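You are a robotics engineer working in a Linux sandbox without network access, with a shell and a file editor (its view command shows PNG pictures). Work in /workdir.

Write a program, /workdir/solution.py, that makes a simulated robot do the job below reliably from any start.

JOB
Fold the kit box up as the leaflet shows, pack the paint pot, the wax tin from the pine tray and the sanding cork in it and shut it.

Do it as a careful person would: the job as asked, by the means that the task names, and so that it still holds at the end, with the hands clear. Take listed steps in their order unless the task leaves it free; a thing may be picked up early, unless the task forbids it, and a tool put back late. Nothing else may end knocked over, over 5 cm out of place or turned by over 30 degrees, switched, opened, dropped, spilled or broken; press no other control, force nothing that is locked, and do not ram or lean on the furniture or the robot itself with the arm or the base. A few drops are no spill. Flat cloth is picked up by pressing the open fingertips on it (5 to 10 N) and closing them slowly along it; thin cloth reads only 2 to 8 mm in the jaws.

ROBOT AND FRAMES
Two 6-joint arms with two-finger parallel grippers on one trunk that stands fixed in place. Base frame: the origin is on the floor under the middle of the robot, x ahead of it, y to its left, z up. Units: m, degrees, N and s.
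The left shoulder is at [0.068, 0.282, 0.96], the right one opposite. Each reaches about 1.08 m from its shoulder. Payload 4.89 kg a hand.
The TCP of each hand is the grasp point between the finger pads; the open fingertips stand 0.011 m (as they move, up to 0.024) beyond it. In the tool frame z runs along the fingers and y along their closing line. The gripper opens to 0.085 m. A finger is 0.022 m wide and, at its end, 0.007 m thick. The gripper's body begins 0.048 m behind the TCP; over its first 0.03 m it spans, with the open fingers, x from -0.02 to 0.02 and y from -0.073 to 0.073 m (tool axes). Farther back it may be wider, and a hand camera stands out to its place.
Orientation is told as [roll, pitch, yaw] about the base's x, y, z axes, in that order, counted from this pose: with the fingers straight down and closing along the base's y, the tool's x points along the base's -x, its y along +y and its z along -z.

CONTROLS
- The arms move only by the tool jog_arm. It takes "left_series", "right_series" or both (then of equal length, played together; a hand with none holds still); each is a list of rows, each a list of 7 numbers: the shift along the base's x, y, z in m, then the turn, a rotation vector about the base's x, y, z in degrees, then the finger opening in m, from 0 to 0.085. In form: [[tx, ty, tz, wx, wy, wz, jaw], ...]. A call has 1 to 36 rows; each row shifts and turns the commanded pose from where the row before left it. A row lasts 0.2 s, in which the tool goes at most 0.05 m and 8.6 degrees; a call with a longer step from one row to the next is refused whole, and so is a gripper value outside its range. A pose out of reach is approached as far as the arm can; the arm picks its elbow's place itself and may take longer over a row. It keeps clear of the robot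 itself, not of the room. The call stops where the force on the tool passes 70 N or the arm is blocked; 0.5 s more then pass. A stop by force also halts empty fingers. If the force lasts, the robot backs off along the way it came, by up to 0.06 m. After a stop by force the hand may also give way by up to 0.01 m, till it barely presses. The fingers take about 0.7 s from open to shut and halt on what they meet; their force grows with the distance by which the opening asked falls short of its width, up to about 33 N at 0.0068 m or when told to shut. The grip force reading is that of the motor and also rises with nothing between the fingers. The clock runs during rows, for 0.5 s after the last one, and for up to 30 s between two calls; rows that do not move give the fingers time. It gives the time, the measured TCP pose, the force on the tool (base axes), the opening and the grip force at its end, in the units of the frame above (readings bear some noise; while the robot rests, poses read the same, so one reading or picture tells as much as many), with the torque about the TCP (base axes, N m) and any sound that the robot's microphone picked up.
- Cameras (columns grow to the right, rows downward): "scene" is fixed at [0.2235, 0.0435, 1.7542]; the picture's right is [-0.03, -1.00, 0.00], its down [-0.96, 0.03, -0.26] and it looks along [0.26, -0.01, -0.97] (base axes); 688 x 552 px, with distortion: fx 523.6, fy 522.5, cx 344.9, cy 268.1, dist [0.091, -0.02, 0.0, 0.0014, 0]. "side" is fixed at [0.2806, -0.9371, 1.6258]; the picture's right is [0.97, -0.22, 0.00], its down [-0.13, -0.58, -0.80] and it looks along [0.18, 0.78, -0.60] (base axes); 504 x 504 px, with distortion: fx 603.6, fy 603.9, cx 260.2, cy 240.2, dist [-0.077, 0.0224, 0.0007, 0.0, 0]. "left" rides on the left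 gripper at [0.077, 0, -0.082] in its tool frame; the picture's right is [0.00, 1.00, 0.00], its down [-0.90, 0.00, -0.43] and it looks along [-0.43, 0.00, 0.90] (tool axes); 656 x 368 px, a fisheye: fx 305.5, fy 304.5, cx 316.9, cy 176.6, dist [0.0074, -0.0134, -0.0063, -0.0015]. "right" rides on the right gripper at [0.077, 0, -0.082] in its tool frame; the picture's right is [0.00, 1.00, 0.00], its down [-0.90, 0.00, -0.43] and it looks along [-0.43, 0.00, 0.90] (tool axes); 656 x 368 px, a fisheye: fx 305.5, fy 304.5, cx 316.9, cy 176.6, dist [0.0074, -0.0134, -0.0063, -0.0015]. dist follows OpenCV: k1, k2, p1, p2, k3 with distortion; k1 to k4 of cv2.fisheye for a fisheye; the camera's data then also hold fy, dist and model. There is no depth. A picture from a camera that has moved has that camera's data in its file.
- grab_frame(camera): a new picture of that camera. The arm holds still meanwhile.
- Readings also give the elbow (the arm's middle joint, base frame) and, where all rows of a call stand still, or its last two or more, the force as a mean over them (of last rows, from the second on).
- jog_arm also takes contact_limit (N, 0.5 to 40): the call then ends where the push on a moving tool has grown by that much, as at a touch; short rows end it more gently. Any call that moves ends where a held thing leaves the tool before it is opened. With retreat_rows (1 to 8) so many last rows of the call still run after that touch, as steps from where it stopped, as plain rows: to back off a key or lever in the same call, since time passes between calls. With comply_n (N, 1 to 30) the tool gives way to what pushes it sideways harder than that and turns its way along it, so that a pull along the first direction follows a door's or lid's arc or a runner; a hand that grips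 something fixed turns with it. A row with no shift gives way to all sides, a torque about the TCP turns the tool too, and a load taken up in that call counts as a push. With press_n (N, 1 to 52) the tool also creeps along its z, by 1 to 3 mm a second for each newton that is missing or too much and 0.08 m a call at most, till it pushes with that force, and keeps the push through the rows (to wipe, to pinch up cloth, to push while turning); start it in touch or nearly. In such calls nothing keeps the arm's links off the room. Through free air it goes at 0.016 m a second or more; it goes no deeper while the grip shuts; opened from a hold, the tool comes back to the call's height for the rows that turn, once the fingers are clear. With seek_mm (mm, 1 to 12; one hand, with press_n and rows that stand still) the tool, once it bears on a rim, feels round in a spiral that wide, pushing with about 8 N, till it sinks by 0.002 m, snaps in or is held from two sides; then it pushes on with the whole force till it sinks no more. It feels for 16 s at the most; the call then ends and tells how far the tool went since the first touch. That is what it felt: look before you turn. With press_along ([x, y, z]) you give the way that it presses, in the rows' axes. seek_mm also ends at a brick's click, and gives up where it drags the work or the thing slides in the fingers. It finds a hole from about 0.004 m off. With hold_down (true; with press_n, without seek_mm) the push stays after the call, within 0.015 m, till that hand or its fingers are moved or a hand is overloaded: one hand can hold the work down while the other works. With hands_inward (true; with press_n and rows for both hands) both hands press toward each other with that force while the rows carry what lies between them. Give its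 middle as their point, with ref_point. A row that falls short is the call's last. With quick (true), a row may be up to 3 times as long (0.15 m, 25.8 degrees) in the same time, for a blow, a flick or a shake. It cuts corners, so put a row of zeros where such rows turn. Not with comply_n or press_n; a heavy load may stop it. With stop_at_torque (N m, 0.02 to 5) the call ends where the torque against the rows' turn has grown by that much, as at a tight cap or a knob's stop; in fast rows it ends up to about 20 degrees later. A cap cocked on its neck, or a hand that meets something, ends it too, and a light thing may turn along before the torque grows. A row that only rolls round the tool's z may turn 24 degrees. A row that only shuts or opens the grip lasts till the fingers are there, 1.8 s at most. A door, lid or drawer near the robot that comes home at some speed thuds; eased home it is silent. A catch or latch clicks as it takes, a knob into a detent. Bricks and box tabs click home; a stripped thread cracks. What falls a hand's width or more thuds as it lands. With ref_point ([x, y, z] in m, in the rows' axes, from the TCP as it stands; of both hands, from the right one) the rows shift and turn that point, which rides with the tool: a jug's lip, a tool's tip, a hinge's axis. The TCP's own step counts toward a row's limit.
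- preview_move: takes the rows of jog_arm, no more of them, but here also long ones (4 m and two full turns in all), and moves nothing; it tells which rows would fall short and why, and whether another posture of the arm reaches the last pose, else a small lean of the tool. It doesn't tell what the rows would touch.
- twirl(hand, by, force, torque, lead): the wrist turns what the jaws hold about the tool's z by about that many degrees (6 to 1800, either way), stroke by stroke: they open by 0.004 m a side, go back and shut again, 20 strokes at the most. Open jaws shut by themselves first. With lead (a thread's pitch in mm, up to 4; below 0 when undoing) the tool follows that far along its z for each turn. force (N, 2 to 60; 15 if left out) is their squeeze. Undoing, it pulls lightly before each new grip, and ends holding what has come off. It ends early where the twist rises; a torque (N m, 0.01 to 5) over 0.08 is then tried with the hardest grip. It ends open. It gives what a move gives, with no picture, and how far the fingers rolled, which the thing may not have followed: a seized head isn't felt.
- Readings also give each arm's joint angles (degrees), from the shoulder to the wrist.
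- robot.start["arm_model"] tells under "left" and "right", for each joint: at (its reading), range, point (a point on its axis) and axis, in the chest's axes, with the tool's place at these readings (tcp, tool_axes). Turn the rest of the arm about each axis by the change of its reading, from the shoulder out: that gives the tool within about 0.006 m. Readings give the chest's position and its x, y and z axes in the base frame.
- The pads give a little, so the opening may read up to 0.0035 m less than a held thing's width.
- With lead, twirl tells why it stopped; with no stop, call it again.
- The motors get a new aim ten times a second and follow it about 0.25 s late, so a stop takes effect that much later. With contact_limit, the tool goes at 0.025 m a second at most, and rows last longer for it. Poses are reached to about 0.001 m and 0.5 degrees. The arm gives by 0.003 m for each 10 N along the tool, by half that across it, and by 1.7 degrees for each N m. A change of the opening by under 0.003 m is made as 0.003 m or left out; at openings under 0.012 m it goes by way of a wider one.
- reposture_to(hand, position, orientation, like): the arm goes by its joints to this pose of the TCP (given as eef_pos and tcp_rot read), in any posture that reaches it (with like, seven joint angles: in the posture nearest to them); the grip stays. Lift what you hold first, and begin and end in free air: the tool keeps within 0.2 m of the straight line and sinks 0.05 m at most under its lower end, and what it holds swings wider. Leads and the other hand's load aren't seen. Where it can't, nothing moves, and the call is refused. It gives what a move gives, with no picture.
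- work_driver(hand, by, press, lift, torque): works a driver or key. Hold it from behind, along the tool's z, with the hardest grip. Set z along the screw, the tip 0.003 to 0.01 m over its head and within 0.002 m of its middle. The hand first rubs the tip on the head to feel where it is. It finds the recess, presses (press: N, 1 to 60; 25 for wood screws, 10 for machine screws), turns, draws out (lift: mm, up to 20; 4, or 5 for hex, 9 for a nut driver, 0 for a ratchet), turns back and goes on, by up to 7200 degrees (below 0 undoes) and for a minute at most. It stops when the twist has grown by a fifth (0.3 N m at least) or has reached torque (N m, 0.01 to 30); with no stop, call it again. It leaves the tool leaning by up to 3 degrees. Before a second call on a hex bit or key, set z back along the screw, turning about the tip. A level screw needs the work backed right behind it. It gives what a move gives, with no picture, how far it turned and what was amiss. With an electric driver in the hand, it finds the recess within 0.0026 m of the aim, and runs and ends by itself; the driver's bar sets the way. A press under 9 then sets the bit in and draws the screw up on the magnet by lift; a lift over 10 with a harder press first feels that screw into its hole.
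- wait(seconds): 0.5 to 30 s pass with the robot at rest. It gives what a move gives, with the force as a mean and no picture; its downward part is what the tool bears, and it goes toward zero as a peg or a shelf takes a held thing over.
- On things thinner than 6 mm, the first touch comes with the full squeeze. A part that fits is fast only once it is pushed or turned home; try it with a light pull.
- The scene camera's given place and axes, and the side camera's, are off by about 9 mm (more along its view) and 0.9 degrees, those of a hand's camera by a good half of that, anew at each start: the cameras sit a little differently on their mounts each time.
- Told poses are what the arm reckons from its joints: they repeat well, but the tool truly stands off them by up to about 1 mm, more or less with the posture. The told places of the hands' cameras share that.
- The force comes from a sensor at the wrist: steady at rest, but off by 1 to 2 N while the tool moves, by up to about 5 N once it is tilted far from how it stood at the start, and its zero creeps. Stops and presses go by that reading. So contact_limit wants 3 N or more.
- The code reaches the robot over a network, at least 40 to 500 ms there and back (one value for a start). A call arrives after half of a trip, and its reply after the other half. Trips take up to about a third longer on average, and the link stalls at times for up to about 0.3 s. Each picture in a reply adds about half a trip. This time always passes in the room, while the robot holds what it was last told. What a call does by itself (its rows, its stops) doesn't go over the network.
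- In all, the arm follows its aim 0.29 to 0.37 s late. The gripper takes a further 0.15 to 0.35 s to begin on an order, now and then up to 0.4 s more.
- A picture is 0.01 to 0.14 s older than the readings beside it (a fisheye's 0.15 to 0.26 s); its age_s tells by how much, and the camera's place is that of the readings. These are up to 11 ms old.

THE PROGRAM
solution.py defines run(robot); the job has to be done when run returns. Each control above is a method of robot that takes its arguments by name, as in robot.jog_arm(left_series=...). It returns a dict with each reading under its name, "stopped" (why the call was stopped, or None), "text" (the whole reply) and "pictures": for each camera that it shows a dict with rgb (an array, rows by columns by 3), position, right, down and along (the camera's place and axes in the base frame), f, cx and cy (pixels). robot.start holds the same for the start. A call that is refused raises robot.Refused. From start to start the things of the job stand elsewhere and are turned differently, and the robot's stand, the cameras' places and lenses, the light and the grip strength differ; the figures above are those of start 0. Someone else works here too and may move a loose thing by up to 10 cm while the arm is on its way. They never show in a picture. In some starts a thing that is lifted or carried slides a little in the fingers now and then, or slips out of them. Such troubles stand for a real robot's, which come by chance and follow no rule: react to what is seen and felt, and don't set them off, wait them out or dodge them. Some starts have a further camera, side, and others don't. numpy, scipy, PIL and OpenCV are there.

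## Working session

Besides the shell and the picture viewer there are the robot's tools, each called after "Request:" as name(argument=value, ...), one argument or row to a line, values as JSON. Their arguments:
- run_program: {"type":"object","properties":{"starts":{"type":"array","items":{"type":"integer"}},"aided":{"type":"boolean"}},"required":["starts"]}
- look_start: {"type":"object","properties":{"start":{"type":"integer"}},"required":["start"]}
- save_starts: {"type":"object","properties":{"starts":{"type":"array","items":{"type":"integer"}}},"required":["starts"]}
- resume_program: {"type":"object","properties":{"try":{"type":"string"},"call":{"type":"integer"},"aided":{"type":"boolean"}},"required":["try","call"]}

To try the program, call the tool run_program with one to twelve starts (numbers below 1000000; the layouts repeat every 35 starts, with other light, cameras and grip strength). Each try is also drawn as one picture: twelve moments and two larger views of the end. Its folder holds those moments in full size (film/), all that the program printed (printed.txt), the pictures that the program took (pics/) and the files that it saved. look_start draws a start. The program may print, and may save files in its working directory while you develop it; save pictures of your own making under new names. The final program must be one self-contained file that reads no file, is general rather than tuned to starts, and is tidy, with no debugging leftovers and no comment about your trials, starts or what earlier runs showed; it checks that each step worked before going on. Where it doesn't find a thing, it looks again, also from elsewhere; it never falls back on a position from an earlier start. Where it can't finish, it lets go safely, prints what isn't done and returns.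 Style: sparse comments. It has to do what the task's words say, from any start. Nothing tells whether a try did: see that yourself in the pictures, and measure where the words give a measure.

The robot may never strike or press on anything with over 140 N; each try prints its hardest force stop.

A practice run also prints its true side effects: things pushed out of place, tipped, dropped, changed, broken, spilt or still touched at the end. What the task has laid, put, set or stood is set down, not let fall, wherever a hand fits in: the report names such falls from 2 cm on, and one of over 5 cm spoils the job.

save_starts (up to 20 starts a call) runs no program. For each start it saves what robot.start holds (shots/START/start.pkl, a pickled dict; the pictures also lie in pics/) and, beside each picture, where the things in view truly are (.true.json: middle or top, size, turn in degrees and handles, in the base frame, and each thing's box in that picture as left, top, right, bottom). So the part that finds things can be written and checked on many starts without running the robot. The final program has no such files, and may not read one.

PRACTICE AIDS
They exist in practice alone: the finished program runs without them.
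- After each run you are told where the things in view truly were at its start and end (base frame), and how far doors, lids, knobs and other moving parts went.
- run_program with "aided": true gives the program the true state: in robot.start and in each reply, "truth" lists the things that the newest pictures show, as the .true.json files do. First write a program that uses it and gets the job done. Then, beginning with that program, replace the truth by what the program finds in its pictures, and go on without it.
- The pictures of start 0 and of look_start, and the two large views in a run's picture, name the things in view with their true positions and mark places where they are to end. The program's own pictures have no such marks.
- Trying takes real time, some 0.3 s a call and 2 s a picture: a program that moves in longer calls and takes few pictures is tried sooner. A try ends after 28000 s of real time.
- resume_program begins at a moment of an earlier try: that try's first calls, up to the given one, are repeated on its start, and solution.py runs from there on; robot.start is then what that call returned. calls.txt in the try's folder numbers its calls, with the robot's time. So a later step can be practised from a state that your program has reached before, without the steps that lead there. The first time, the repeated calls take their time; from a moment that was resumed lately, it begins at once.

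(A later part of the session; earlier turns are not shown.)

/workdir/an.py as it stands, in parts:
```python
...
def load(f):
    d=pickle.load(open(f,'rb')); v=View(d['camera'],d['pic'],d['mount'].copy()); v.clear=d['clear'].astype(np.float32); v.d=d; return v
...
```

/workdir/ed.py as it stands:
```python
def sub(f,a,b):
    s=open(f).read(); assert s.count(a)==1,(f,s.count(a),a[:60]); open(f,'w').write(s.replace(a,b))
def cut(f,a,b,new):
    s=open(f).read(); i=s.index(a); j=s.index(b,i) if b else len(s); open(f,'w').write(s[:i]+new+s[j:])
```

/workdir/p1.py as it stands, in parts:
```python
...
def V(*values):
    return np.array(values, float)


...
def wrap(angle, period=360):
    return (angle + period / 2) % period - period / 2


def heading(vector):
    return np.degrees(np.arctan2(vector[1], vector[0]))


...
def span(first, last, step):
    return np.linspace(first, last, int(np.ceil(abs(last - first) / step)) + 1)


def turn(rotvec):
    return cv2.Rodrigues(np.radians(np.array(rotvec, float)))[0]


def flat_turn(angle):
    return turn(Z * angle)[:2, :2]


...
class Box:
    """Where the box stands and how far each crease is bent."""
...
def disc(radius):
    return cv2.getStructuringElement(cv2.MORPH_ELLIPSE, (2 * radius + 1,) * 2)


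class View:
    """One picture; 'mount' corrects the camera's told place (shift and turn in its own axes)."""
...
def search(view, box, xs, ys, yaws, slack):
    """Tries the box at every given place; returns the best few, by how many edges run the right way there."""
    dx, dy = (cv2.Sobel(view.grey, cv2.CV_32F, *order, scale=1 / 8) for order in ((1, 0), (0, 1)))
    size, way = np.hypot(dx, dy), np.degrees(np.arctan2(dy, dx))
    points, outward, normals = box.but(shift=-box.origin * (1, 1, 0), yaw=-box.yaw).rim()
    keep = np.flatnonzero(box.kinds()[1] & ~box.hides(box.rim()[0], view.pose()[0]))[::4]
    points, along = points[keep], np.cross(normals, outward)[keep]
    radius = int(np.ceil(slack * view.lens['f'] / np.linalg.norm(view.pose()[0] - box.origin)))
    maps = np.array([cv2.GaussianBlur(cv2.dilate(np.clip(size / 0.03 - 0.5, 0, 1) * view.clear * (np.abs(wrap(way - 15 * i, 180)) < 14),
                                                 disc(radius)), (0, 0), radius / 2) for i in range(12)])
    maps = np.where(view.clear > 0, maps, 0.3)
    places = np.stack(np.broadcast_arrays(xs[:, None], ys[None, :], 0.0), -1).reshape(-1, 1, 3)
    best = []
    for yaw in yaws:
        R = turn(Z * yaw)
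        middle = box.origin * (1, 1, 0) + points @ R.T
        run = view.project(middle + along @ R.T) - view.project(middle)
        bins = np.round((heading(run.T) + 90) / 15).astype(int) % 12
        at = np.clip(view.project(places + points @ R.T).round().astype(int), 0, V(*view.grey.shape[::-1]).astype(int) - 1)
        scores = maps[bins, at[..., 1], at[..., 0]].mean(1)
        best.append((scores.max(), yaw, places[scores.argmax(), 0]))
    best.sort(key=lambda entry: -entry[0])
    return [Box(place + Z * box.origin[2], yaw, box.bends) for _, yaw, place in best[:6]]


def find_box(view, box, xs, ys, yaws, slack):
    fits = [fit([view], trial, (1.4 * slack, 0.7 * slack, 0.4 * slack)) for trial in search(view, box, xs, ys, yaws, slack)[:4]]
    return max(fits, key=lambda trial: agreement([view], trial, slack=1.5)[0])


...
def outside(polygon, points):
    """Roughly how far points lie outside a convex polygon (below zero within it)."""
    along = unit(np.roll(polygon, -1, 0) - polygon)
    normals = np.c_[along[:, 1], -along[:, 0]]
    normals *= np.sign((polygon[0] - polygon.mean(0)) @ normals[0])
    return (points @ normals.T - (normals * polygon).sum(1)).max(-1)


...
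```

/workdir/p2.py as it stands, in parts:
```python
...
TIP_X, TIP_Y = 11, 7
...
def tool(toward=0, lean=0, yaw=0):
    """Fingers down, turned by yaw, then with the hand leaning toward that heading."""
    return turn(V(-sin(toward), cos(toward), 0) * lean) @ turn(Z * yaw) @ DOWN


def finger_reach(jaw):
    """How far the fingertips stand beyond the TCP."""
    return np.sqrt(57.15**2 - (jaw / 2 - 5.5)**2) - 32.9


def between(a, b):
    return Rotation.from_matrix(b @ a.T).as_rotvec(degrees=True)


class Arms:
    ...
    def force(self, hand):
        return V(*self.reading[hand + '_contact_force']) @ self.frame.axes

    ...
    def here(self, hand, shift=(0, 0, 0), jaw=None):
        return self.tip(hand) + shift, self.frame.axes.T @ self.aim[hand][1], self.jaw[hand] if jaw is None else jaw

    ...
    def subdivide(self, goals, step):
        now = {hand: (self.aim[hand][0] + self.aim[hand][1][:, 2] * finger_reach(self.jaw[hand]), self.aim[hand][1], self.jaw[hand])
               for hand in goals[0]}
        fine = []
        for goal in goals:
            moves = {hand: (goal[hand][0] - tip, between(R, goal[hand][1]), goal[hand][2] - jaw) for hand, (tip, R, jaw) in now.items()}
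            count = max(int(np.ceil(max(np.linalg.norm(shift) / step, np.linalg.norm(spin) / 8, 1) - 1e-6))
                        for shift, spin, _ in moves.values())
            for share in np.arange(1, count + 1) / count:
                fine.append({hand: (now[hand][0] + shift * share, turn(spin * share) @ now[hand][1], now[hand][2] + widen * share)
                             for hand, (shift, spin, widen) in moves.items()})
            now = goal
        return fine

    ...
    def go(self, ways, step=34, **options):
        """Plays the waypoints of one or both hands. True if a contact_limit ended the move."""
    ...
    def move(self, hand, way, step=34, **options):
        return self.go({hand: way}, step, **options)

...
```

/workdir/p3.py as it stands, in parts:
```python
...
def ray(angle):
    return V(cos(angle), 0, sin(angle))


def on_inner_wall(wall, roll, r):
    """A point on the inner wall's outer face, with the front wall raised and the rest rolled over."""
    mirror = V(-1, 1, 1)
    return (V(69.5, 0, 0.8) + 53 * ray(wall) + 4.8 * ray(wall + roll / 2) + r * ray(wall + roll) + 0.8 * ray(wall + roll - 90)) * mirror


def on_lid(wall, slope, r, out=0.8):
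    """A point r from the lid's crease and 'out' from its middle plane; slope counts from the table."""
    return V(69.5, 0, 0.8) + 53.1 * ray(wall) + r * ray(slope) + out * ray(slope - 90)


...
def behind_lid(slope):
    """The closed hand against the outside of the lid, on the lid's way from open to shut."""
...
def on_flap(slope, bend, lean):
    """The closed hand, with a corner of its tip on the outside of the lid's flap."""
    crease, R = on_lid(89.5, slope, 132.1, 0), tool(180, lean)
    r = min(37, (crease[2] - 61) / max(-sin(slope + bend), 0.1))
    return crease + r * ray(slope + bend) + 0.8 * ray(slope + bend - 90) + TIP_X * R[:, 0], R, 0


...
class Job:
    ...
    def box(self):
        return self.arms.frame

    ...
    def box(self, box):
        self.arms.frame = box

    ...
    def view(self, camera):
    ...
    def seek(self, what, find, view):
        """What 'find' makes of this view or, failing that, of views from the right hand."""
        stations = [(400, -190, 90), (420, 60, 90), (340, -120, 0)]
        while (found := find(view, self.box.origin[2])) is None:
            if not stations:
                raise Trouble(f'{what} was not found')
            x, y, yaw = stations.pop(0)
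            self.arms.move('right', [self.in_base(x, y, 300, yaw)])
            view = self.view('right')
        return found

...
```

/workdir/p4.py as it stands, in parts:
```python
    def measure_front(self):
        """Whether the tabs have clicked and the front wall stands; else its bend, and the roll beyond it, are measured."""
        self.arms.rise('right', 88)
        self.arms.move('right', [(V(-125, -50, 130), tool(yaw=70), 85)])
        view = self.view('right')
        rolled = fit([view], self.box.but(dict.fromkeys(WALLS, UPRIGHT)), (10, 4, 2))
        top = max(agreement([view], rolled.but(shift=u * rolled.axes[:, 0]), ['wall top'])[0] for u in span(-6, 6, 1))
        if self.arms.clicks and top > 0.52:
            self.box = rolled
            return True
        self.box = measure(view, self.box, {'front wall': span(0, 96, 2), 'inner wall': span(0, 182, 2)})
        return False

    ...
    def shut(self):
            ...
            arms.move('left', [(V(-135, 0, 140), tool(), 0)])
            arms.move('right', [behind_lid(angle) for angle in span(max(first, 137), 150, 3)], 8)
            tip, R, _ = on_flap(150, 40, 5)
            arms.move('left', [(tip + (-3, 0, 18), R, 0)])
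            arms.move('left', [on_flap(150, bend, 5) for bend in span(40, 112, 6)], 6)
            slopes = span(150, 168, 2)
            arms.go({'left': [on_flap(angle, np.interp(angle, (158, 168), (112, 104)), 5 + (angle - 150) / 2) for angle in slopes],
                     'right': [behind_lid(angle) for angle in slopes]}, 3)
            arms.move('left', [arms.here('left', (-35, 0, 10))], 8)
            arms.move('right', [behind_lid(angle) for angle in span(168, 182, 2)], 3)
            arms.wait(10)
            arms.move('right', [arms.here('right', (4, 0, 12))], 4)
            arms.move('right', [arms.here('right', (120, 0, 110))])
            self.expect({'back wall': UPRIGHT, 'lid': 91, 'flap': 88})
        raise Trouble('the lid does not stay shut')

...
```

Request:
run_program(
  starts=[2000,2003,2011,2022],
  aided=true,
)

```text
start 2000: the program ran to its end; ended at 18 s after 12 calls; force stops 0; side effects: none; picture: runs/053_start2000/film.png
truly, at the start (base frame, m): kit box middle [0.472, 0.185, 0.741], turned -108.0 degrees; paint pot middle [0.4, -0.187, 0.756], turned -46.0 degrees; kit box inside top [0.473, 0.184, 0.742], turned -108.0 degrees; wax tin middle [0.455, -0.134, 0.754], turned -46.0 degrees; sanding cork middle [0.511, -0.081, 0.754], turned -46.0 degrees; pine tray middle [0.456, -0.133, 0.746], turned -46.0 degrees; kit box left back ear middle [0.596, 0.26, 0.741], turned to 0.0 degrees (shut 90.0, open 0.0); kit box left lid wing middle [0.685, 0.221, 0.741], turned to 0.0 degrees (shut 90.0, open 0.0); kit box left side middle [0.505, 0.29, 0.741], turned to -0.0 degrees (shut 90.0, open 0.0); kit box right lid wing middle [0.624, 0.03, 0.741], turned to 0.0 degrees (shut 90.0, open 0.0); kit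 box right back ear middle [0.529, 0.051, 0.741], turned to 0.0 degrees (shut 90.0, open 0.0); kit box back wall middle [0.563, 0.155, 0.741], turned to -0.0 degrees (shut 90.0, open 0.0); kit box lid middle [0.651, 0.127, 0.741], turned to 0.0 degrees (shut 90.0, open 0.0); kit box left front ear middle [0.414, 0.319, 0.741], turned to -0.0 degrees (shut 90.0, open 0.0); kit box right side middle [0.438, 0.08, 0.741], turned to -0.0 degrees (shut 90.0, open 0.0); yellow t-shirt middle [0.989, 0.306, 0.775], its own corners (two of the hem, then the upper outer ends) [[1.013, 0.246, 0.741], [0.966, 0.297, 0.741], [1.0, 0.412, 0.741], [1.028, 0.33, 0.741]], the middle of its top edge [1.01, 0.322, 0.817], 17% lying open
truly, at the end (base frame, m): kit box middle [0.472, 0.185, 0.741], turned -108.0 degrees; paint pot middle [0.4, -0.187, 0.756], turned -46.0 degrees; kit box inside top [0.473, 0.184, 0.742], turned -108.0 degrees; wax tin middle [0.455, -0.134, 0.754], turned -46.0 degrees; sanding cork middle [0.511, -0.081, 0.754], turned -46.0 degrees; kit box left front ear middle [0.414, 0.319, 0.741], turned to -0.0 degrees (shut 90.0, open 0.0); kit box left side middle [0.505, 0.29, 0.741], turned to -0.0 degrees (shut 90.0, open 0.0); kit box front wall middle [0.38, 0.214, 0.741], turned to -0.0 degrees (shut 90.0, open 0.0); kit box wall top middle [0.353, 0.223, 0.741], turned to -0.0 degrees (shut 90.0, open 0.0); kit box inner wall middle [0.325, 0.232, 0.741], turned to -0.0 degrees (shut 90.0, open 0.0); kit box left back ear middle [0.596, 0.26, 0.741], turned to 0.0 degrees (shut 90.0, open 0.0); kit box back wall middle [0.563, 0.155, 0.741], turned to -0.0 degrees (shut 90.0, open 0.0); pine tray middle [0.456, -0.133, 0.746], turned -46.0 degrees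; kit box right front ear middle [0.346, 0.11, 0.741], turned to -0.0 degrees (shut 90.0, open 0.0); kit box left lid wing middle [0.685, 0.221, 0.741], turned to 0.0 degrees (shut 90.0, open 0.0)
truly, parts that move: kit box left back ear turns from 90 (shut) to 0 (open) degrees: 0 at the start, 0 to 0 on the way, 0 at the end; kit box left lid wing turns from 90 (shut) to 0 (open) degrees: 0 at the start, 0 to 0 on the way, 0 at the end; kit box left side turns from 90 (shut) to 0 (open) degrees: -0 at the start, -0 to -0 on the way, -0 at the end; kit box right lid wing turns from 90 (shut) to 0 (open) degrees: 0 at the start, 0 to 0 on the way, 0 at the end; kit box right back ear turns from 90 (shut) to 0 (open) degrees: 0 at the start, 0 to 0 on the way, 0 at the end; kit box back wall turns from 90 (shut) to 0 (open) degrees: -0 at the start, -0 to -0 on the way, -0 at the end; kit box lid turns from 90 (shut) to 0 (open) degrees: 0 at the start, 0 to 0 on the way, 0 at the end; kit box left front ear turns from 90 (shut) to 0 (open) degrees: -0 at the start, -0 to -0 on the way, -0 at the end
276.0 [ 438. -121.] | 168.0 [ 460. -137.] | 293.0 None | 286.0 [ 452. -136.]

start 2003: the program ran to its end; ended at 18 s after 12 calls; force stops 0; side effects: none; picture: runs/053_start2003/film.png
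truly, at the start (base frame, m): kit box middle [0.46, 0.213, 0.741], turned -150.0 degrees; paint pot middle [0.327, -0.21, 0.756], turned -1.0 degrees; kit box inside top [0.461, 0.212, 0.742], turned -150.0 degrees; wax tin middle [0.328, -0.134, 0.754], turned -1.0 degrees; sanding cork middle [0.329, -0.056, 0.754], turned -1.0 degrees; kit box left back ear middle [0.603, 0.186, 0.741], turned to 0.0 degrees (shut 90.0, open 0.0); kit box left side middle [0.555, 0.269, 0.741], turned to -0.0 degrees (shut 90.0, open 0.0); kit box left lid wing middle [0.644, 0.097, 0.741], turned to 0.0 degrees (shut 90.0, open 0.0); kit box back wall middle [0.509, 0.13, 0.741], turned to -0.0 degrees (shut 90.0, open 0.0); kit box left front ear middle [0.507, 0.352, 0.741], turned to -0.0 degrees (shut 90.0, open 0.0); kit box lid middle [0.555, 0.05, 0.741], turned to 0.0 degrees (shut 90.0, open 0.0); yellow t-shirt middle [0.889, 0.306, 0.775], its own corners (two of the hem, then the upper outer ends) [[0.913, 0.246, 0.741], [0.866, 0.297, 0.741], [0.9, 0.412, 0.741], [0.928, 0.33, 0.741]], the middle of its top edge [0.91, 0.322, 0.817], 17% lying open; kit box front wall middle [0.412, 0.296, 0.741], turned to -0.0 degrees (shut 90.0, open 0.0); kit box lid flap middle [0.6, -0.026, 0.741], turned to 0.0 degrees (shut 90.0, open 0.0); kit box wall top middle [0.397, 0.321, 0.741], turned to -0.0 degrees (shut 90.0, open 0.0); kit box right back ear middle [0.413, 0.075, 0.741], turned to 0.0 degrees (shut 90.0, open 0.0)
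truly, at the end (base frame, m): kit box middle [0.46, 0.213, 0.741], turned -150.0 degrees; paint pot middle [0.327, -0.21, 0.756], turned -1.0 degrees; kit box inside top [0.461, 0.212, 0.742], turned -150.0 degrees; wax tin middle [0.328, -0.134, 0.754], turned -1.0 degrees; sanding cork middle [0.329, -0.056, 0.754], turned -1.0 degrees; kit box inner wall middle [0.383, 0.346, 0.741], turned to 0.0 degrees (shut 90.0, open 0.0); kit box wall top middle [0.397, 0.321, 0.741], turned to -0.0 degrees (shut 90.0, open 0.0); kit box left front ear middle [0.507, 0.352, 0.741], turned to -0.0 degrees (shut 90.0, open 0.0); kit box front wall middle [0.412, 0.296, 0.741], turned to -0.0 degrees (shut 90.0, open 0.0); kit box left side middle [0.555, 0.269, 0.741], turned to -0.0 degrees (shut 90.0, open 0.0); kit box right front ear middle [0.317, 0.241, 0.741], turned to -0.0 degrees (shut 90.0, open 0.0); kit box right side middle [0.365, 0.158, 0.741], turned to -0.0 degrees (shut 90.0, open 0.0); kit box left back ear middle [0.603, 0.186, 0.741], turned to 0.0 degrees (shut 90.0, open 0.0); kit box back wall middle [0.509, 0.13, 0.741], turned to -0.0 degrees (shut 90.0, open 0.0)
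truly, parts that move: kit box left back ear turns from 90 (shut) to 0 (open) degrees: 0 at the start, 0 to 0 on the way, 0 at the end; kit box left side turns from 90 (shut) to 0 (open) degrees: -0 at the start, -0 to -0 on the way, -0 at the end; kit box left lid wing turns from 90 (shut) to 0 (open) degrees: 0 at the start, 0 to 0 on the way, 0 at the end; kit box back wall turns from 90 (shut) to 0 (open) degrees: -0 at the start, -0 to -0 on the way, -0 at the end; kit box left front ear turns from 90 (shut) to 0 (open) degrees: -0 at the start, -0 to -0 on the way, -0 at the end; kit box lid turns from 90 (shut) to 0 (open) degrees: 0 at the start, 0 to 0 on the way, 0 at the end; kit box front wall turns from 90 (shut) to 0 (open) degrees: -0 at the start, -0 to -0 on the way, -0 at the end; kit box lid flap turns from 90 (shut) to 0 (open) degrees: 0 at the start, 0 to 0 on the way, 0 at the end
187.0 [ 324. -127.] | 202.0 [ 337. -136.] | 201.0 None | 191.0 [ 325. -138.]

start 2011: the program ran to its end; ended at 19 s after 12 calls; force stops 0; side effects: none; picture: runs/053_start2011/film.png
truly, at the start (base frame, m): kit box middle [0.522, 0.166, 0.741], turned 9.0 degrees; paint pot middle [0.321, -0.173, 0.756], turned -79.0 degrees; kit box inside top [0.522, 0.167, 0.742], turned 9.0 degrees; wax tin middle [0.396, -0.159, 0.754], turned -79.0 degrees; sanding cork middle [0.472, -0.144, 0.754], turned -79.0 degrees; kit box right back ear middle [0.616, 0.277, 0.741], turned to 0.0 degrees (shut 90.0, open 0.0); kit box right lid wing middle [0.592, 0.372, 0.741], turned to 0.0 degrees (shut 90.0, open 0.0); kit box right side middle [0.631, 0.183, 0.741], turned to -0.0 degrees (shut 90.0, open 0.0); kit box back wall middle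 [0.508, 0.261, 0.741], turned to -0.0 degrees (shut 90.0, open 0.0); kit box lid middle [0.493, 0.353, 0.741], turned to 0.0 degrees (shut 90.0, open 0.0); kit box right front ear middle [0.646, 0.088, 0.741], turned to -0.0 degrees (shut 90.0, open 0.0); kit box lid flap middle [0.48, 0.44, 0.741], turned to 0.0 degrees (shut 90.0, open 0.0); kit box front wall middle [0.537, 0.071, 0.741], turned to -0.0 degrees (shut 90.0, open 0.0); pine tray middle [0.398, -0.158, 0.746], turned -79.0 degrees; kit box left back ear middle [0.399, 0.244, 0.741], turned to 0.0 degrees (shut 90.0, open 0.0); kit box left lid wing middle [0.394, 0.341, 0.741], turned to 0.0 degrees (shut 90.0, open 0.0)
truly, at the end (base frame, m): kit box middle [0.522, 0.166, 0.741], turned 9.0 degrees; paint pot middle [0.321, -0.173, 0.756], turned -79.0 degrees; kit box inside top [0.522, 0.167, 0.742], turned 9.0 degrees; wax tin middle [0.396, -0.159, 0.754], turned -79.0 degrees; sanding cork middle [0.472, -0.144, 0.754], turned -79.0 degrees; kit box left lid wing middle [0.394, 0.341, 0.741], turned to 0.0 degrees (shut 90.0, open 0.0); kit box lid flap middle [0.48, 0.44, 0.741], turned to 0.0 degrees (shut 90.0, open 0.0); kit box lid middle [0.493, 0.353, 0.741], turned to 0.0 degrees (shut 90.0, open 0.0); kit box left back ear middle [0.399, 0.244, 0.741], turned to 0.0 degrees (shut 90.0, open 0.0); kit box back wall middle [0.508, 0.261, 0.741], turned to -0.0 degrees (shut 90.0, open 0.0); kit box right lid wing middle [0.592, 0.372, 0.741], turned to 0.0 degrees (shut 90.0, open 0.0); kit box right back ear middle [0.616, 0.277, 0.741], turned to 0.0 degrees (shut 90.0, open 0.0); kit box left side middle [0.414, 0.149, 0.741], turned to -0.0 degrees (shut 90.0, open 0.0); pine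 tray middle [0.398, -0.158, 0.746], turned -79.0 degrees; kit box right side middle [0.631, 0.183, 0.741], turned to -0.0 degrees (shut 90.0, open 0.0)
truly, parts that move: kit box right back ear turns from 90 (shut) to 0 (open) degrees: 0 at the start, 0 to 0 on the way, 0 at the end; kit box right lid wing turns from 90 (shut) to 0 (open) degrees: 0 at the start, 0 to 0 on the way, 0 at the end; kit box right side turns from 90 (shut) to 0 (open) degrees: -0 at the start, -0 to -0 on the way, -0 at the end; kit box back wall turns from 90 (shut) to 0 (open) degrees: -0 at the start, -0 to -0 on the way, -0 at the end; kit box lid turns from 90 (shut) to 0 (open) degrees: 0 at the start, 0 to 0 on the way, 0 at the end; kit box right front ear turns from 90 (shut) to 0 (open) degrees: -0 at the start, -0 to -0 on the way, -0 at the end; kit box lid flap turns from 90 (shut) to 0 (open) degrees: 0 at the start, 0 to 0 on the way, 0 at the end; kit box front wall turns from 90 (shut) to 0 (open) degrees: -0 at the start, -0 to -0 on the way, -0 at the end
247.0 [ 405. -143.] | 235.0 [ 396. -166.] | 237.0 None | 232.0 [ 390. -157.]

start 2022: the program ran to its end; ended at 21 s after 12 calls; force stops 0; side effects: none; picture: runs/053_start2022/film.png
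truly, at the start (base frame, m): kit box middle [0.487, 0.224, 0.741], turned -101.0 degrees; paint pot middle [0.281, -0.187, 0.756], turned -66.0 degrees; kit box inside top [0.488, 0.223, 0.742], turned -101.0 degrees; wax tin middle [0.35, -0.157, 0.754], turned -66.0 degrees; sanding cork middle [0.422, -0.125, 0.754], turned -66.0 degrees; kit box left lid wing middle [0.695, 0.287, 0.741], turned to 0.0 degrees (shut 90.0, open 0.0); kit box left back ear middle [0.601, 0.314, 0.741], turned to 0.0 degrees (shut 90.0, open 0.0); kit box lid middle [0.673, 0.189, 0.741], turned to 0.0 degrees (shut 90.0, open 0.0); kit box back wall middle [0.582, 0.206, 0.741], turned to -0.0 degrees (shut 90.0, open 0.0); kit box left side middle [0.507, 0.332, 0.741], turned to -0.0 degrees (shut 90.0, open 0.0); kit box lid flap middle [0.759, 0.172, 0.741], turned to 0.0 degrees (shut 90.0, open 0.0); kit box right lid wing middle [0.657, 0.09, 0.741], turned to 0.0 degrees (shut 90.0, open 0.0); yellow t-shirt middle [0.889, 0.306, 0.775], its own corners (two of the hem, then the upper outer ends) [[0.913, 0.246, 0.741], [0.866, 0.297, 0.741], [0.9, 0.412, 0.741], [0.928, 0.33, 0.741]], the middle of its top edge [0.91, 0.322, 0.817], 17% lying open; kit box right back ear middle [0.561, 0.098, 0.741], turned to 0.0 degrees (shut 90.0, open 0.0); pine tray middle [0.352, -0.156, 0.746], turned -66.0 degrees; kit box left front ear middle [0.413, 0.349, 0.741], turned to -0.0 degrees (shut 90.0, open 0.0)
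truly, at the end (base frame, m): kit box middle [0.487, 0.224, 0.741], turned -101.0 degrees; paint pot middle [0.281, -0.187, 0.756], turned -66.0 degrees; kit box inside top [0.488, 0.223, 0.742], turned -101.0 degrees; wax tin middle [0.35, -0.157, 0.754], turned -66.0 degrees; sanding cork middle [0.422, -0.125, 0.754], turned -66.0 degrees; kit box left front ear middle [0.413, 0.349, 0.741], turned to -0.0 degrees (shut 90.0, open 0.0); kit box left side middle [0.507, 0.332, 0.741], turned to -0.0 degrees (shut 90.0, open 0.0); kit box front wall middle [0.392, 0.242, 0.741], turned to -0.0 degrees (shut 90.0, open 0.0); kit box wall top middle [0.364, 0.247, 0.741], turned to -0.0 degrees (shut 90.0, open 0.0); kit box inner wall middle [0.336, 0.252, 0.741], turned to 0.0 degrees (shut 90.0, open 0.0); kit box left back ear middle [0.601, 0.314, 0.741], turned to 0.0 degrees (shut 90.0, open 0.0); kit box back wall middle [0.582, 0.206, 0.741], turned to -0.0 degrees (shut 90.0, open 0.0); kit box right front ear middle [0.372, 0.134, 0.741], turned to -0.0 degrees (shut 90.0, open 0.0); kit box right side middle [0.467, 0.115, 0.741], turned to -0.0 degrees (shut 90.0, open 0.0); pine tray middle [0.352, -0.156, 0.746], turned -66.0 degrees; kit box left lid wing middle [0.695, 0.287, 0.741], turned to 0.0 degrees (shut 90.0, open 0.0)
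truly, parts that move: kit box left lid wing turns from 90 (shut) to 0 (open) degrees: 0 at the start, 0 to 0 on the way, 0 at the end; kit box left back ear turns from 90 (shut) to 0 (open) degrees: 0 at the start, 0 to 0 on the way, 0 at the end; kit box lid turns from 90 (shut) to 0 (open) degrees: 0 at the start, 0 to 0 on the way, 0 at the end; kit box back wall turns from 90 (shut) to 0 (open) degrees: -0 at the start, -0 to -0 on the way, -0 at the end; kit box left side turns from 90 (shut) to 0 (open) degrees: -0 at the start, -0 to -0 on the way, -0 at the end; kit box lid flap turns from 90 (shut) to 0 (open) degrees: 0 at the start, 0 to 0 on the way, 0 at the end; kit box right lid wing turns from 90 (shut) to 0 (open) degrees: 0 at the start, 0 to 0 on the way, 0 at the end; kit box right back ear turns from 90 (shut) to 0 (open) degrees: 0 at the start, 0 to 0 on the way, 0 at the end
188.0 [ 349. -159.] | 202.0 [ 360. -154.] | 202.0 None | 200.0 [ 355. -160.]
```

```bash
cd /workdir && python3 - <<'EOF'
from ed import *
sub('p3.py',"[(400, -190, 90), (420, 60, 90), (340, -120, 0)]","[(340, -120, 0), (420, 60, 90), (400, -190, 90)]")
EOF
awk 'length>128 {print FILENAME":"FNR": "$0}' p1.py p2.py p3.py p4.py
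```

```text
p1.py:277:         value = np.where(self.flat[:, None], step, np.where(self.face[:, None], np.maximum(line, 0.35 * np.abs(step)), 0.6 * np.abs(step)))
p1.py:385:     maps = np.array([cv2.GaussianBlur(cv2.dilate(np.clip(size / 0.03 - 0.5, 0, 1) * view.clear * (np.abs(wrap(way - 15 * i, 180)) < 14),
p2.py:70:         now = {hand: (self.aim[hand][0] + self.aim[hand][1][:, 2] * finger_reach(self.jaw[hand]), self.aim[hand][1], self.jaw[hand])
p2.py:74:             moves = {hand: (goal[hand][0] - tip, between(R, goal[hand][1]), goal[hand][2] - jaw) for hand, (tip, R, jaw) in now.items()}
p2.py:78:                 fine.append({hand: (now[hand][0] + shift * share, turn(spin * share) @ now[hand][1], now[hand][2] + widen * share)
p2.py:109:             lag = max(np.linalg.norm(self.pose(hand)[0] - self.aim[hand][0]) - np.linalg.norm(self.force(hand)) / 2 for hand in ways)
p3.py:12:     return (V(69.5, 0, 0.8) + 53 * ray(wall) + 4.8 * ray(wall + roll / 2) + r * ray(wall + roll) + 0.8 * ray(wall + roll - 90)) * mirror
p3.py:260:         if outside(tray, self.box.origin[:2] + outline @ flat_turn(self.box.yaw).T).min() > 3 or self.box.bends['front wall'] > 20:
p3.py:391:             return (outer + inner) / 2, tool(yaw=wrap(heading(across * e) - 90 * s)), min(85, np.linalg.norm(outer - inner) - TIP_Y)
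p4.py:18:         stages = [(0, angle) for angle in span(min(roll - 10, 40), 50, 8)] + [(angle, 50 + min(angle, 15)) for angle in span(0, 88, 6)[1:]]
p4.py:19:         tips = [on_inner_wall(wall, roll, 52.7) - 14 * Z if wall + roll < 90 else on_inner_wall(wall, roll, 38) for wall, roll in stages]
p4.py:39:         way += [rolling(89, roll, np.interp(roll, (130, 140), (42, 36)), np.interp(roll, (100, 150), (10, 0))) for roll in span(100, 168, 10)]
p4.py:143:         stations = [(self.places.get(item, tray.mean(0)), wrap(along + 90, 180)), (tray.mean(0), wrap(along, 180)), (self.box.origin[:2], 0)]
p4.py:279:             arms.go({'left': [on_flap(angle, np.interp(angle, (158, 168), (112, 104)), 5 + (angle - 150) / 2) for angle in slopes],
```

```bash
cd /workdir && cat > x.py <<'EOF'
from ed import *
sub('p1.py',"""        value = np.where(self.flat[:, None], step, np.where(self.face[:, None], np.maximum(line, 0.35 * np.abs(step)), 0.6 * np.abs(step)))
""","""        raised = np.where(self.face[:, None], np.maximum(line, 0.35 * np.abs(step)), 0.6 * np.abs(step))
        value = np.where(self.flat[:, None], step, raised)
""")
cut('p1.py',"    maps = np.array([cv2.GaussianBlur","    maps = np.where(view.clear","""    strength = np.clip(size / 0.03 - 0.5, 0, 1) * view.clear
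    maps = [cv2.dilate(strength * (np.abs(wrap(way - 15 * i, 180)) < 14), disc(radius)) for i in range(12)]
    maps = np.array([cv2.GaussianBlur(image, (0, 0), radius / 2) for image in maps])
""")
cut('p2.py',"        now = {hand: (self.aim[hand][0]","            now = goal","""        now = {hand: (tcp + R[:, 2] * finger_reach(self.jaw[hand]), R, self.jaw[hand])
               for hand, (tcp, R) in self.aim.items() if hand in goals[0]}
        fine = []
        for goal in goals:
            moves = {hand: (goal[hand][0] - tip, between(R, goal[hand][1]), goal[hand][2] - jaw)
                     for hand, (tip, R, jaw) in now.items()}
            count = max(int(np.ceil(max(np.linalg.norm(shift) / step, np.linalg.norm(spin) / 8, 1) - 1e-6))
                        for shift, spin, _ in moves.values())
            for part in np.arange(1, count + 1) / count:
                fine.append({hand: (now[hand][0] + shift * part, turn(spin * part) @ now[hand][1], now[hand][2] + widen * part)
                             for hand, (shift, spin, widen) in moves.items()})
""")
sub('p2.py',"np.linalg.norm(self.force(hand)) / 2 for hand in ways)","np.linalg.norm(self.force(hand)) / 2\n                      for hand in ways)")
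cut('p3.py',"    mirror = V(-1, 1, 1)","\n\ndef on_lid","""    crease = V(69.5, 0, 0.8) + 53 * ray(wall) + 4.8 * ray(wall + roll / 2)
    return (crease + r * ray(wall + roll) + 0.8 * ray(wall + roll - 90)) * (-1, 1, 1)
""")
sub('p3.py',"""        if outside(tray, self.box.origin[:2] + outline @ flat_turn(self.box.yaw).T).min() > 3 or self.box.bends['front wall'] > 20:
""","""        gap = outside(tray, self.box.origin[:2] + outline @ flat_turn(self.box.yaw).T).min()
        if gap > 3 or self.box.bends['front wall'] > 20:
""")
sub('p3.py',"""            return (outer + inner) / 2, tool(yaw=wrap(heading(across * e) - 90 * s)), min(85, np.linalg.norm(outer - inner) - TIP_Y)
""","""            jaw = min(85, np.linalg.norm(outer - inner) - TIP_Y)
            return (outer + inner) / 2, tool(yaw=wrap(heading(across * e) - 90 * s)), jaw
""")
sub('p4.py',"50, 8)] + [(angle, 50","50, 8)]\n        stages += [(angle, 50")
sub('p4.py',"on_inner_wall(wall, roll, 38) for wall, roll in stages]","on_inner_wall(wall, roll, 38)\n                for wall, roll in stages]")
sub('p4.py',"(10, 0))) for roll in span(100, 168, 10)]","(10, 0)))\n                for roll in span(100, 168, 10)]")
sub('p4.py',"wrap(along, 180)), (self.box.origin[:2], 0)]","wrap(along, 180)),\n                    (self.box.origin[:2], 0)]")
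cut('p4.py',"            arms.go({'left': [on_flap(angle","            arms.move('left', [arms.here('left', (-35","""            guiding = [on_flap(angle, np.interp(angle, (158, 168), (112, 104)), 5 + (angle - 150) / 2) for angle in slopes]
            arms.go({'left': guiding, 'right': [behind_lid(angle) for angle in slopes]}, 3)
""")
sub('p4.py','''"""Whether the tabs have clicked and the front wall stands; else its bend, and the roll beyond it, are measured."""''','''"""Whether the tabs have clicked and the front wall stands; else its bend and its roll are measured."""''')
EOF
python3 x.py && cat p1.py p2.py p3.py p4.py > solution.py && cp solution.py final_054.py && python3 -c "import ast;ast.parse(open('solution.py').read())" && awk 'length>128' solution.py | wc -l && grep -nE "#|open\(|truth|pickle" solution.py && diff final_051.py solution.py | grep -c '^[<>]' && python3 - <<'EOF'
import importlib.util,numpy as np,pickle
def L(f):
    s=importlib.util.spec_from_file_location('m',f); m=importlib.util.module_from_spec(s); s.loader.exec_module(m); return m
a,b=L('final_051.py'),L('solution.py')
print(a.on_inner_wall(40,70,38),b.on_inner_wall(40,70,38))
d=pickle.load(open('runs/052_start33/v002.pkl','rb'))
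for m in (a,b):
    v=m.View(d['camera'],d['pic']); x=m.find_box(v,m.Box((480,190,740),0),m.span(280,700,12),m.span(-50,470,12),np.arange(0,360,5),10); print(x.origin,x.yaw)
EOF
```

```text
0
61:# ---------------------------------------------------------------- the box's cutting pattern
175:# ---------------------------------------------------------------- pictures
409:# ---------------------------------------------------------------- the table and the tray
501:# ---------------------------------------------------------------- the things to pack
551:# ---------------------------------------------------------------- the arms
697:# ---------------------------------------------------------------- shapes that the fingers follow
765:# ---------------------------------------------------------------- the job
798:    # ------------------------------------------------------------ looking
895:    # ------------------------------------------------------------ placing and holding the box
994:    # ------------------------------------------------------------ folding
1255:    # ------------------------------------------------------------ packing
1373:    # ------------------------------------------------------------ shutting
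1419:    # ------------------------------------------------------------ after trouble
69
[-99.09767555   0.          75.48612298] [-99.09767555   0.          75.48612298]
[514.68490306 176.02178537 740.        ] 323.7479178129456
[514.68490306 176.02178537 740.        ] 323.7479178129456
```

Request:
run_program(
  starts=[7001,7005,7008,7011,7014,7018,7019,7023,7025,7028,7032,7033],
  aided=false,
)

```text
start 7001: the program ran to its end; ended at 935 s after 486 calls; force stops 1, the hardest at 70 N; side effects: none; picture: runs/054_start7001/film.png
truly, at the start (base frame, m): kit box middle [0.366, 0.197, 0.741], turned -82.0 degrees; paint pot middle [0.407, -0.102, 0.756], turned 120.0 degrees; kit box inside top [0.367, 0.197, 0.742], turned -82.0 degrees; wax tin middle [0.341, -0.14, 0.754], turned 120.0 degrees; sanding cork middle [0.273, -0.178, 0.754], turned 120.0 degrees; kit box lid flap middle [0.641, 0.234, 0.741], turned to 0.0 degrees (shut 90.0, open 0.0); kit box left lid wing middle [0.544, 0.322, 0.741], turned to 0.0 degrees (shut 90.0, open 0.0); kit box lid middle [0.553, 0.222, 0.741], turned to 0.0 degrees (shut 90.0, open 0.0); kit box left back ear middle [0.446, 0.318, 0.741], turned to 0.0 degrees (shut 90.0, open 0.0); box leaflet middle [0.867, -0.017, 0.873], turned -95.0 degrees; yellow t-shirt middle [0.889, 0.307, 0.775], its own corners (two of the hem, then the upper outer ends) [[0.913, 0.247, 0.741], [0.866, 0.297, 0.741], [0.899, 0.412, 0.741], [0.928, 0.331, 0.741]], the middle of its top edge [0.91, 0.322, 0.817], 17% lying open; kit box back wall middle [0.462, 0.21, 0.741], turned to -0.0 degrees (shut 90.0, open 0.0); kit box right lid wing middle [0.57, 0.123, 0.741], turned to 0.0 degrees (shut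 90.0, open 0.0); kit box right back ear middle [0.475, 0.101, 0.741], turned to 0.0 degrees (shut 90.0, open 0.0); kit box left side middle [0.352, 0.306, 0.741], turned to -0.0 degrees (shut 90.0, open 0.0); pine tray middle [0.339, -0.141, 0.746], turned 120.0 degrees
truly, at the end (base frame, m): kit box middle [0.433, 0.173, 0.741], turned -180.0 degrees; paint pot middle [0.464, 0.202, 0.754], turned 29.0 degrees; kit box inside top [0.433, 0.172, 0.742], turned -180.0 degrees; wax tin middle [0.463, 0.14, 0.752], turned 30.0 degrees; sanding cork middle [0.402, 0.174, 0.752], turned 90.0 degrees; kit box wall top middle [0.433, 0.241, 0.794], turned to 86.4 degrees (shut 90.0, open 0.0); kit box lid flap middle [0.433, 0.234, 0.774], turned to 88.6 degrees (shut 90.0, open 0.0); kit box front wall middle [0.433, 0.243, 0.768], turned to 89.5 degrees (shut 90.0, open 0.0); kit box inner wall middle [0.433, 0.238, 0.768], turned to 92.8 degrees (shut 90.0, open 0.0); kit box right front ear middle [0.378, 0.241, 0.768], turned to 89.6 degrees (shut 90.0, open 0.0); kit box left front ear middle [0.488, 0.241, 0.768], turned to 89.6 degrees (shut 90.0, open 0.0); kit box lid middle [0.433, 0.168, 0.795], turned to 91.1 degrees (shut 90.0, open 0.0); kit box right lid wing middle [0.353, 0.171, 0.775], turned to 88.0 degrees (shut 90.0, open 0.0); kit box left lid wing middle [0.514, 0.172, 0.775], turned to 88.0 degrees (shut 90.0, open 0.0); kit box right side middle [0.349, 0.173, 0.768], turned to 89.2 degrees (shut 90.0, open 0.0); kit box left side middle [0.517, 0.174, 0.768], turned to 89.2 degrees (shut 90.0, open 0.0)
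truly, parts that move: kit box lid flap turns from 90 (shut) to 0 (open) degrees: 0 at the start, 0 to 109.4 on the way, 88.6 at the end; kit box left lid wing turns from 90 (shut) to 0 (open) degrees: 0 at the start, 0 to 148.4 on the way, 88 at the end; kit box lid turns from 90 (shut) to 0 (open) degrees: 0 at the start, -2.1 to 91.1 on the way, 91.1 at the end; kit box left back ear turns from 90 (shut) to 0 (open) degrees: 0 at the start, -20.5 to 153.4 on the way, 89.5 at the end; kit box back wall turns from 90 (shut) to 0 (open) degrees: -0 at the start, -0.2 to 90.5 on the way, 87.7 at the end; kit box right lid wing turns from 90 (shut) to 0 (open) degrees: 0 at the start, 0 to 147.4 on the way, 88 at the end; kit box right back ear turns from 90 (shut) to 0 (open) degrees: 0 at the start, -17.3 to 154 on the way, 89.5 at the end; kit box left side turns from 90 (shut) to 0 (open) degrees: -0 at the start, -0 to 146.5 on the way, 89.2 at the end
Trouble with laying it out: stopped in row 7 (left hand): the force on the tool passed its limit at 70 N (the readings are from after the stop); the commanded pose is now the measured one
The box is folded, packed and shut.

start 7005: the program ran to its end; ended at 944 s after 465 calls; force stops 0; side effects: none; picture: runs/054_start7005/film.png
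truly, at the start (base frame, m): kit box middle [0.472, 0.185, 0.741], turned -108.0 degrees; paint pot middle [0.4, -0.187, 0.756], turned -46.0 degrees; kit box inside top [0.473, 0.184, 0.742], turned -108.0 degrees; wax tin middle [0.455, -0.134, 0.754], turned -46.0 degrees; sanding cork middle [0.511, -0.081, 0.754], turned -46.0 degrees; pine tray middle [0.456, -0.133, 0.746], turned -46.0 degrees; kit box left back ear middle [0.596, 0.26, 0.741], turned to 0.0 degrees (shut 90.0, open 0.0); kit box left lid wing middle [0.685, 0.221, 0.741], turned to 0.0 degrees (shut 90.0, open 0.0); kit box left side middle [0.505, 0.29, 0.741], turned to -0.0 degrees (shut 90.0, open 0.0); kit box right lid wing middle [0.624, 0.03, 0.741], turned to 0.0 degrees (shut 90.0, open 0.0); kit box right back ear middle [0.529, 0.051, 0.741], turned to 0.0 degrees (shut 90.0, open 0.0); kit box back wall middle [0.563, 0.155, 0.741], turned to -0.0 degrees (shut 90.0, open 0.0); kit box lid middle [0.651, 0.127, 0.741], turned to 0.0 degrees (shut 90.0, open 0.0); kit box left front ear middle [0.414, 0.319, 0.741], turned to -0.0 degrees (shut 90.0, open 0.0); kit box right side middle [0.438, 0.08, 0.741], turned to -0.0 degrees (shut 90.0, open 0.0); kit box lid flap middle [0.735, 0.1, 0.741], turned to 0.0 degrees (shut 90.0, open 0.0)
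truly, at the end (base frame, m): kit box middle [0.432, 0.175, 0.741], turned -180.0 degrees; paint pot middle [0.464, 0.204, 0.754], turned -146.0 degrees; kit box inside top [0.432, 0.173, 0.742], turned -180.0 degrees; wax tin middle [0.461, 0.143, 0.752], turned -146.0 degrees; sanding cork middle [0.399, 0.174, 0.752], turned -90.0 degrees; kit box wall top middle [0.432, 0.242, 0.794], turned to 86.3 degrees (shut 90.0, open 0.0); kit box lid flap middle [0.432, 0.236, 0.773], turned to 88.1 degrees (shut 90.0, open 0.0); kit box front wall middle [0.432, 0.244, 0.768], turned to 89.5 degrees (shut 90.0, open 0.0); kit box inner wall middle [0.432, 0.239, 0.768], turned to 92.9 degrees (shut 90.0, open 0.0); kit box right front ear middle [0.377, 0.242, 0.768], turned to 89.6 degrees (shut 90.0, open 0.0); kit box left front ear middle [0.486, 0.242, 0.768], turned to 89.6 degrees (shut 90.0, open 0.0); kit box lid middle [0.432, 0.169, 0.795], turned to 91.7 degrees (shut 90.0, open 0.0); kit box right lid wing middle [0.351, 0.173, 0.774], turned to 88.0 degrees (shut 90.0, open 0.0); kit box left lid wing middle [0.512, 0.173, 0.774], turned to 88.0 degrees (shut 90.0, open 0.0); kit box right side middle [0.348, 0.174, 0.768], turned to 89.2 degrees (shut 90.0, open 0.0); kit box left side middle [0.516, 0.175, 0.768], turned to 89.2 degrees (shut 90.0, open 0.0)
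truly, parts that move: kit box left back ear turns from 90 (shut) to 0 (open) degrees: 0 at the start, -17.3 to 154.6 on the way, 89.5 at the end; kit box left lid wing turns from 90 (shut) to 0 (open) degrees: 0 at the start, 0 to 147 on the way, 88 at the end; kit box left side turns from 90 (shut) to 0 (open) degrees: -0 at the start, -0 to 145.4 on the way, 89.2 at the end; kit box right lid wing turns from 90 (shut) to 0 (open) degrees: 0 at the start, 0 to 147 on the way, 88 at the end; kit box right back ear turns from 90 (shut) to 0 (open) degrees: 0 at the start, -20.3 to 154.8 on the way, 89.5 at the end; kit box back wall turns from 90 (shut) to 0 (open) degrees: -0 at the start, -0.3 to 90.5 on the way, 87.7 at the end; kit box lid turns from 90 (shut) to 0 (open) degrees: 0 at the start, -4.1 to 91.7 on the way, 91.7 at the end; kit box left front ear turns from 90 (shut) to 0 (open) degrees: -0 at the start, -17.4 to 154.8 on the way, 89.6 at the end
The box is folded, packed and shut.

start 7008: the program ran to its end; ended at 978 s after 475 calls; force stops 0; side effects: none; picture: runs/054_start7008/film.png
truly, at the start (base frame, m): kit box middle [0.46, 0.213, 0.741], turned -150.0 degrees; paint pot middle [0.327, -0.21, 0.756], turned -1.0 degrees; kit box inside top [0.461, 0.212, 0.742], turned -150.0 degrees; wax tin middle [0.328, -0.134, 0.754], turned -1.0 degrees; sanding cork middle [0.329, -0.056, 0.754], turned -1.0 degrees; kit box left side middle [0.555, 0.269, 0.741], turned to -0.0 degrees (shut 90.0, open 0.0); kit box left back ear middle [0.603, 0.186, 0.741], turned to 0.0 degrees (shut 90.0, open 0.0); kit box left front ear middle [0.507, 0.352, 0.741], turned to -0.0 degrees (shut 90.0, open 0.0); kit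 box back wall middle [0.509, 0.13, 0.741], turned to -0.0 degrees (shut 90.0, open 0.0); kit box lid flap middle [0.6, -0.026, 0.741], turned to 0.0 degrees (shut 90.0, open 0.0); kit box left lid wing middle [0.644, 0.097, 0.741], turned to 0.0 degrees (shut 90.0, open 0.0); kit box right lid wing middle [0.47, -0.003, 0.741], turned to 0.0 degrees (shut 90.0, open 0.0); kit box front wall middle [0.412, 0.296, 0.741], turned to -0.0 degrees (shut 90.0, open 0.0); kit box wall top middle [0.397, 0.321, 0.741], turned to -0.0 degrees (shut 90.0, open 0.0); pine tray middle [0.328, -0.132, 0.746], turned -1.0 degrees; kit box lid middle [0.555, 0.05, 0.741], turned to 0.0 degrees (shut 90.0, open 0.0)
truly, at the end (base frame, m): kit box middle [0.43, 0.175, 0.741], turned -180.0 degrees; paint pot middle [0.462, 0.205, 0.754], turned -36.0 degrees; kit box inside top [0.43, 0.173, 0.742], turned -180.0 degrees; wax tin middle [0.459, 0.141, 0.752], turned -90.0 degrees; sanding cork middle [0.395, 0.174, 0.752], turned -90.0 degrees; kit box wall top middle [0.429, 0.242, 0.794], turned to 85.8 degrees (shut 90.0, open 0.0); kit box front wall middle [0.429, 0.244, 0.768], turned to 89.5 degrees (shut 90.0, open 0.0); kit box lid flap middle [0.429, 0.236, 0.77], turned to 87.3 degrees (shut 90.0, open 0.0); kit box inner wall middle [0.429, 0.239, 0.768], turned to 93.4 degrees (shut 90.0, open 0.0); kit box left front ear middle [0.484, 0.242, 0.768], turned to 89.6 degrees (shut 90.0, open 0.0); kit box right front ear middle [0.375, 0.242, 0.768], turned to 89.6 degrees (shut 90.0, open 0.0); kit box lid middle [0.43, 0.169, 0.793], turned to 92.6 degrees (shut 90.0, open 0.0); kit box left lid wing middle [0.51, 0.173, 0.773], turned to 88.0 degrees (shut 90.0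, open 0.0); kit box right lid wing middle [0.349, 0.172, 0.773], turned to 88.0 degrees (shut 90.0, open 0.0); kit box left side middle [0.513, 0.175, 0.768], turned to 89.3 degrees (shut 90.0, open 0.0); kit box right side middle [0.346, 0.175, 0.768], turned to 89.3 degrees (shut 90.0, open 0.0)
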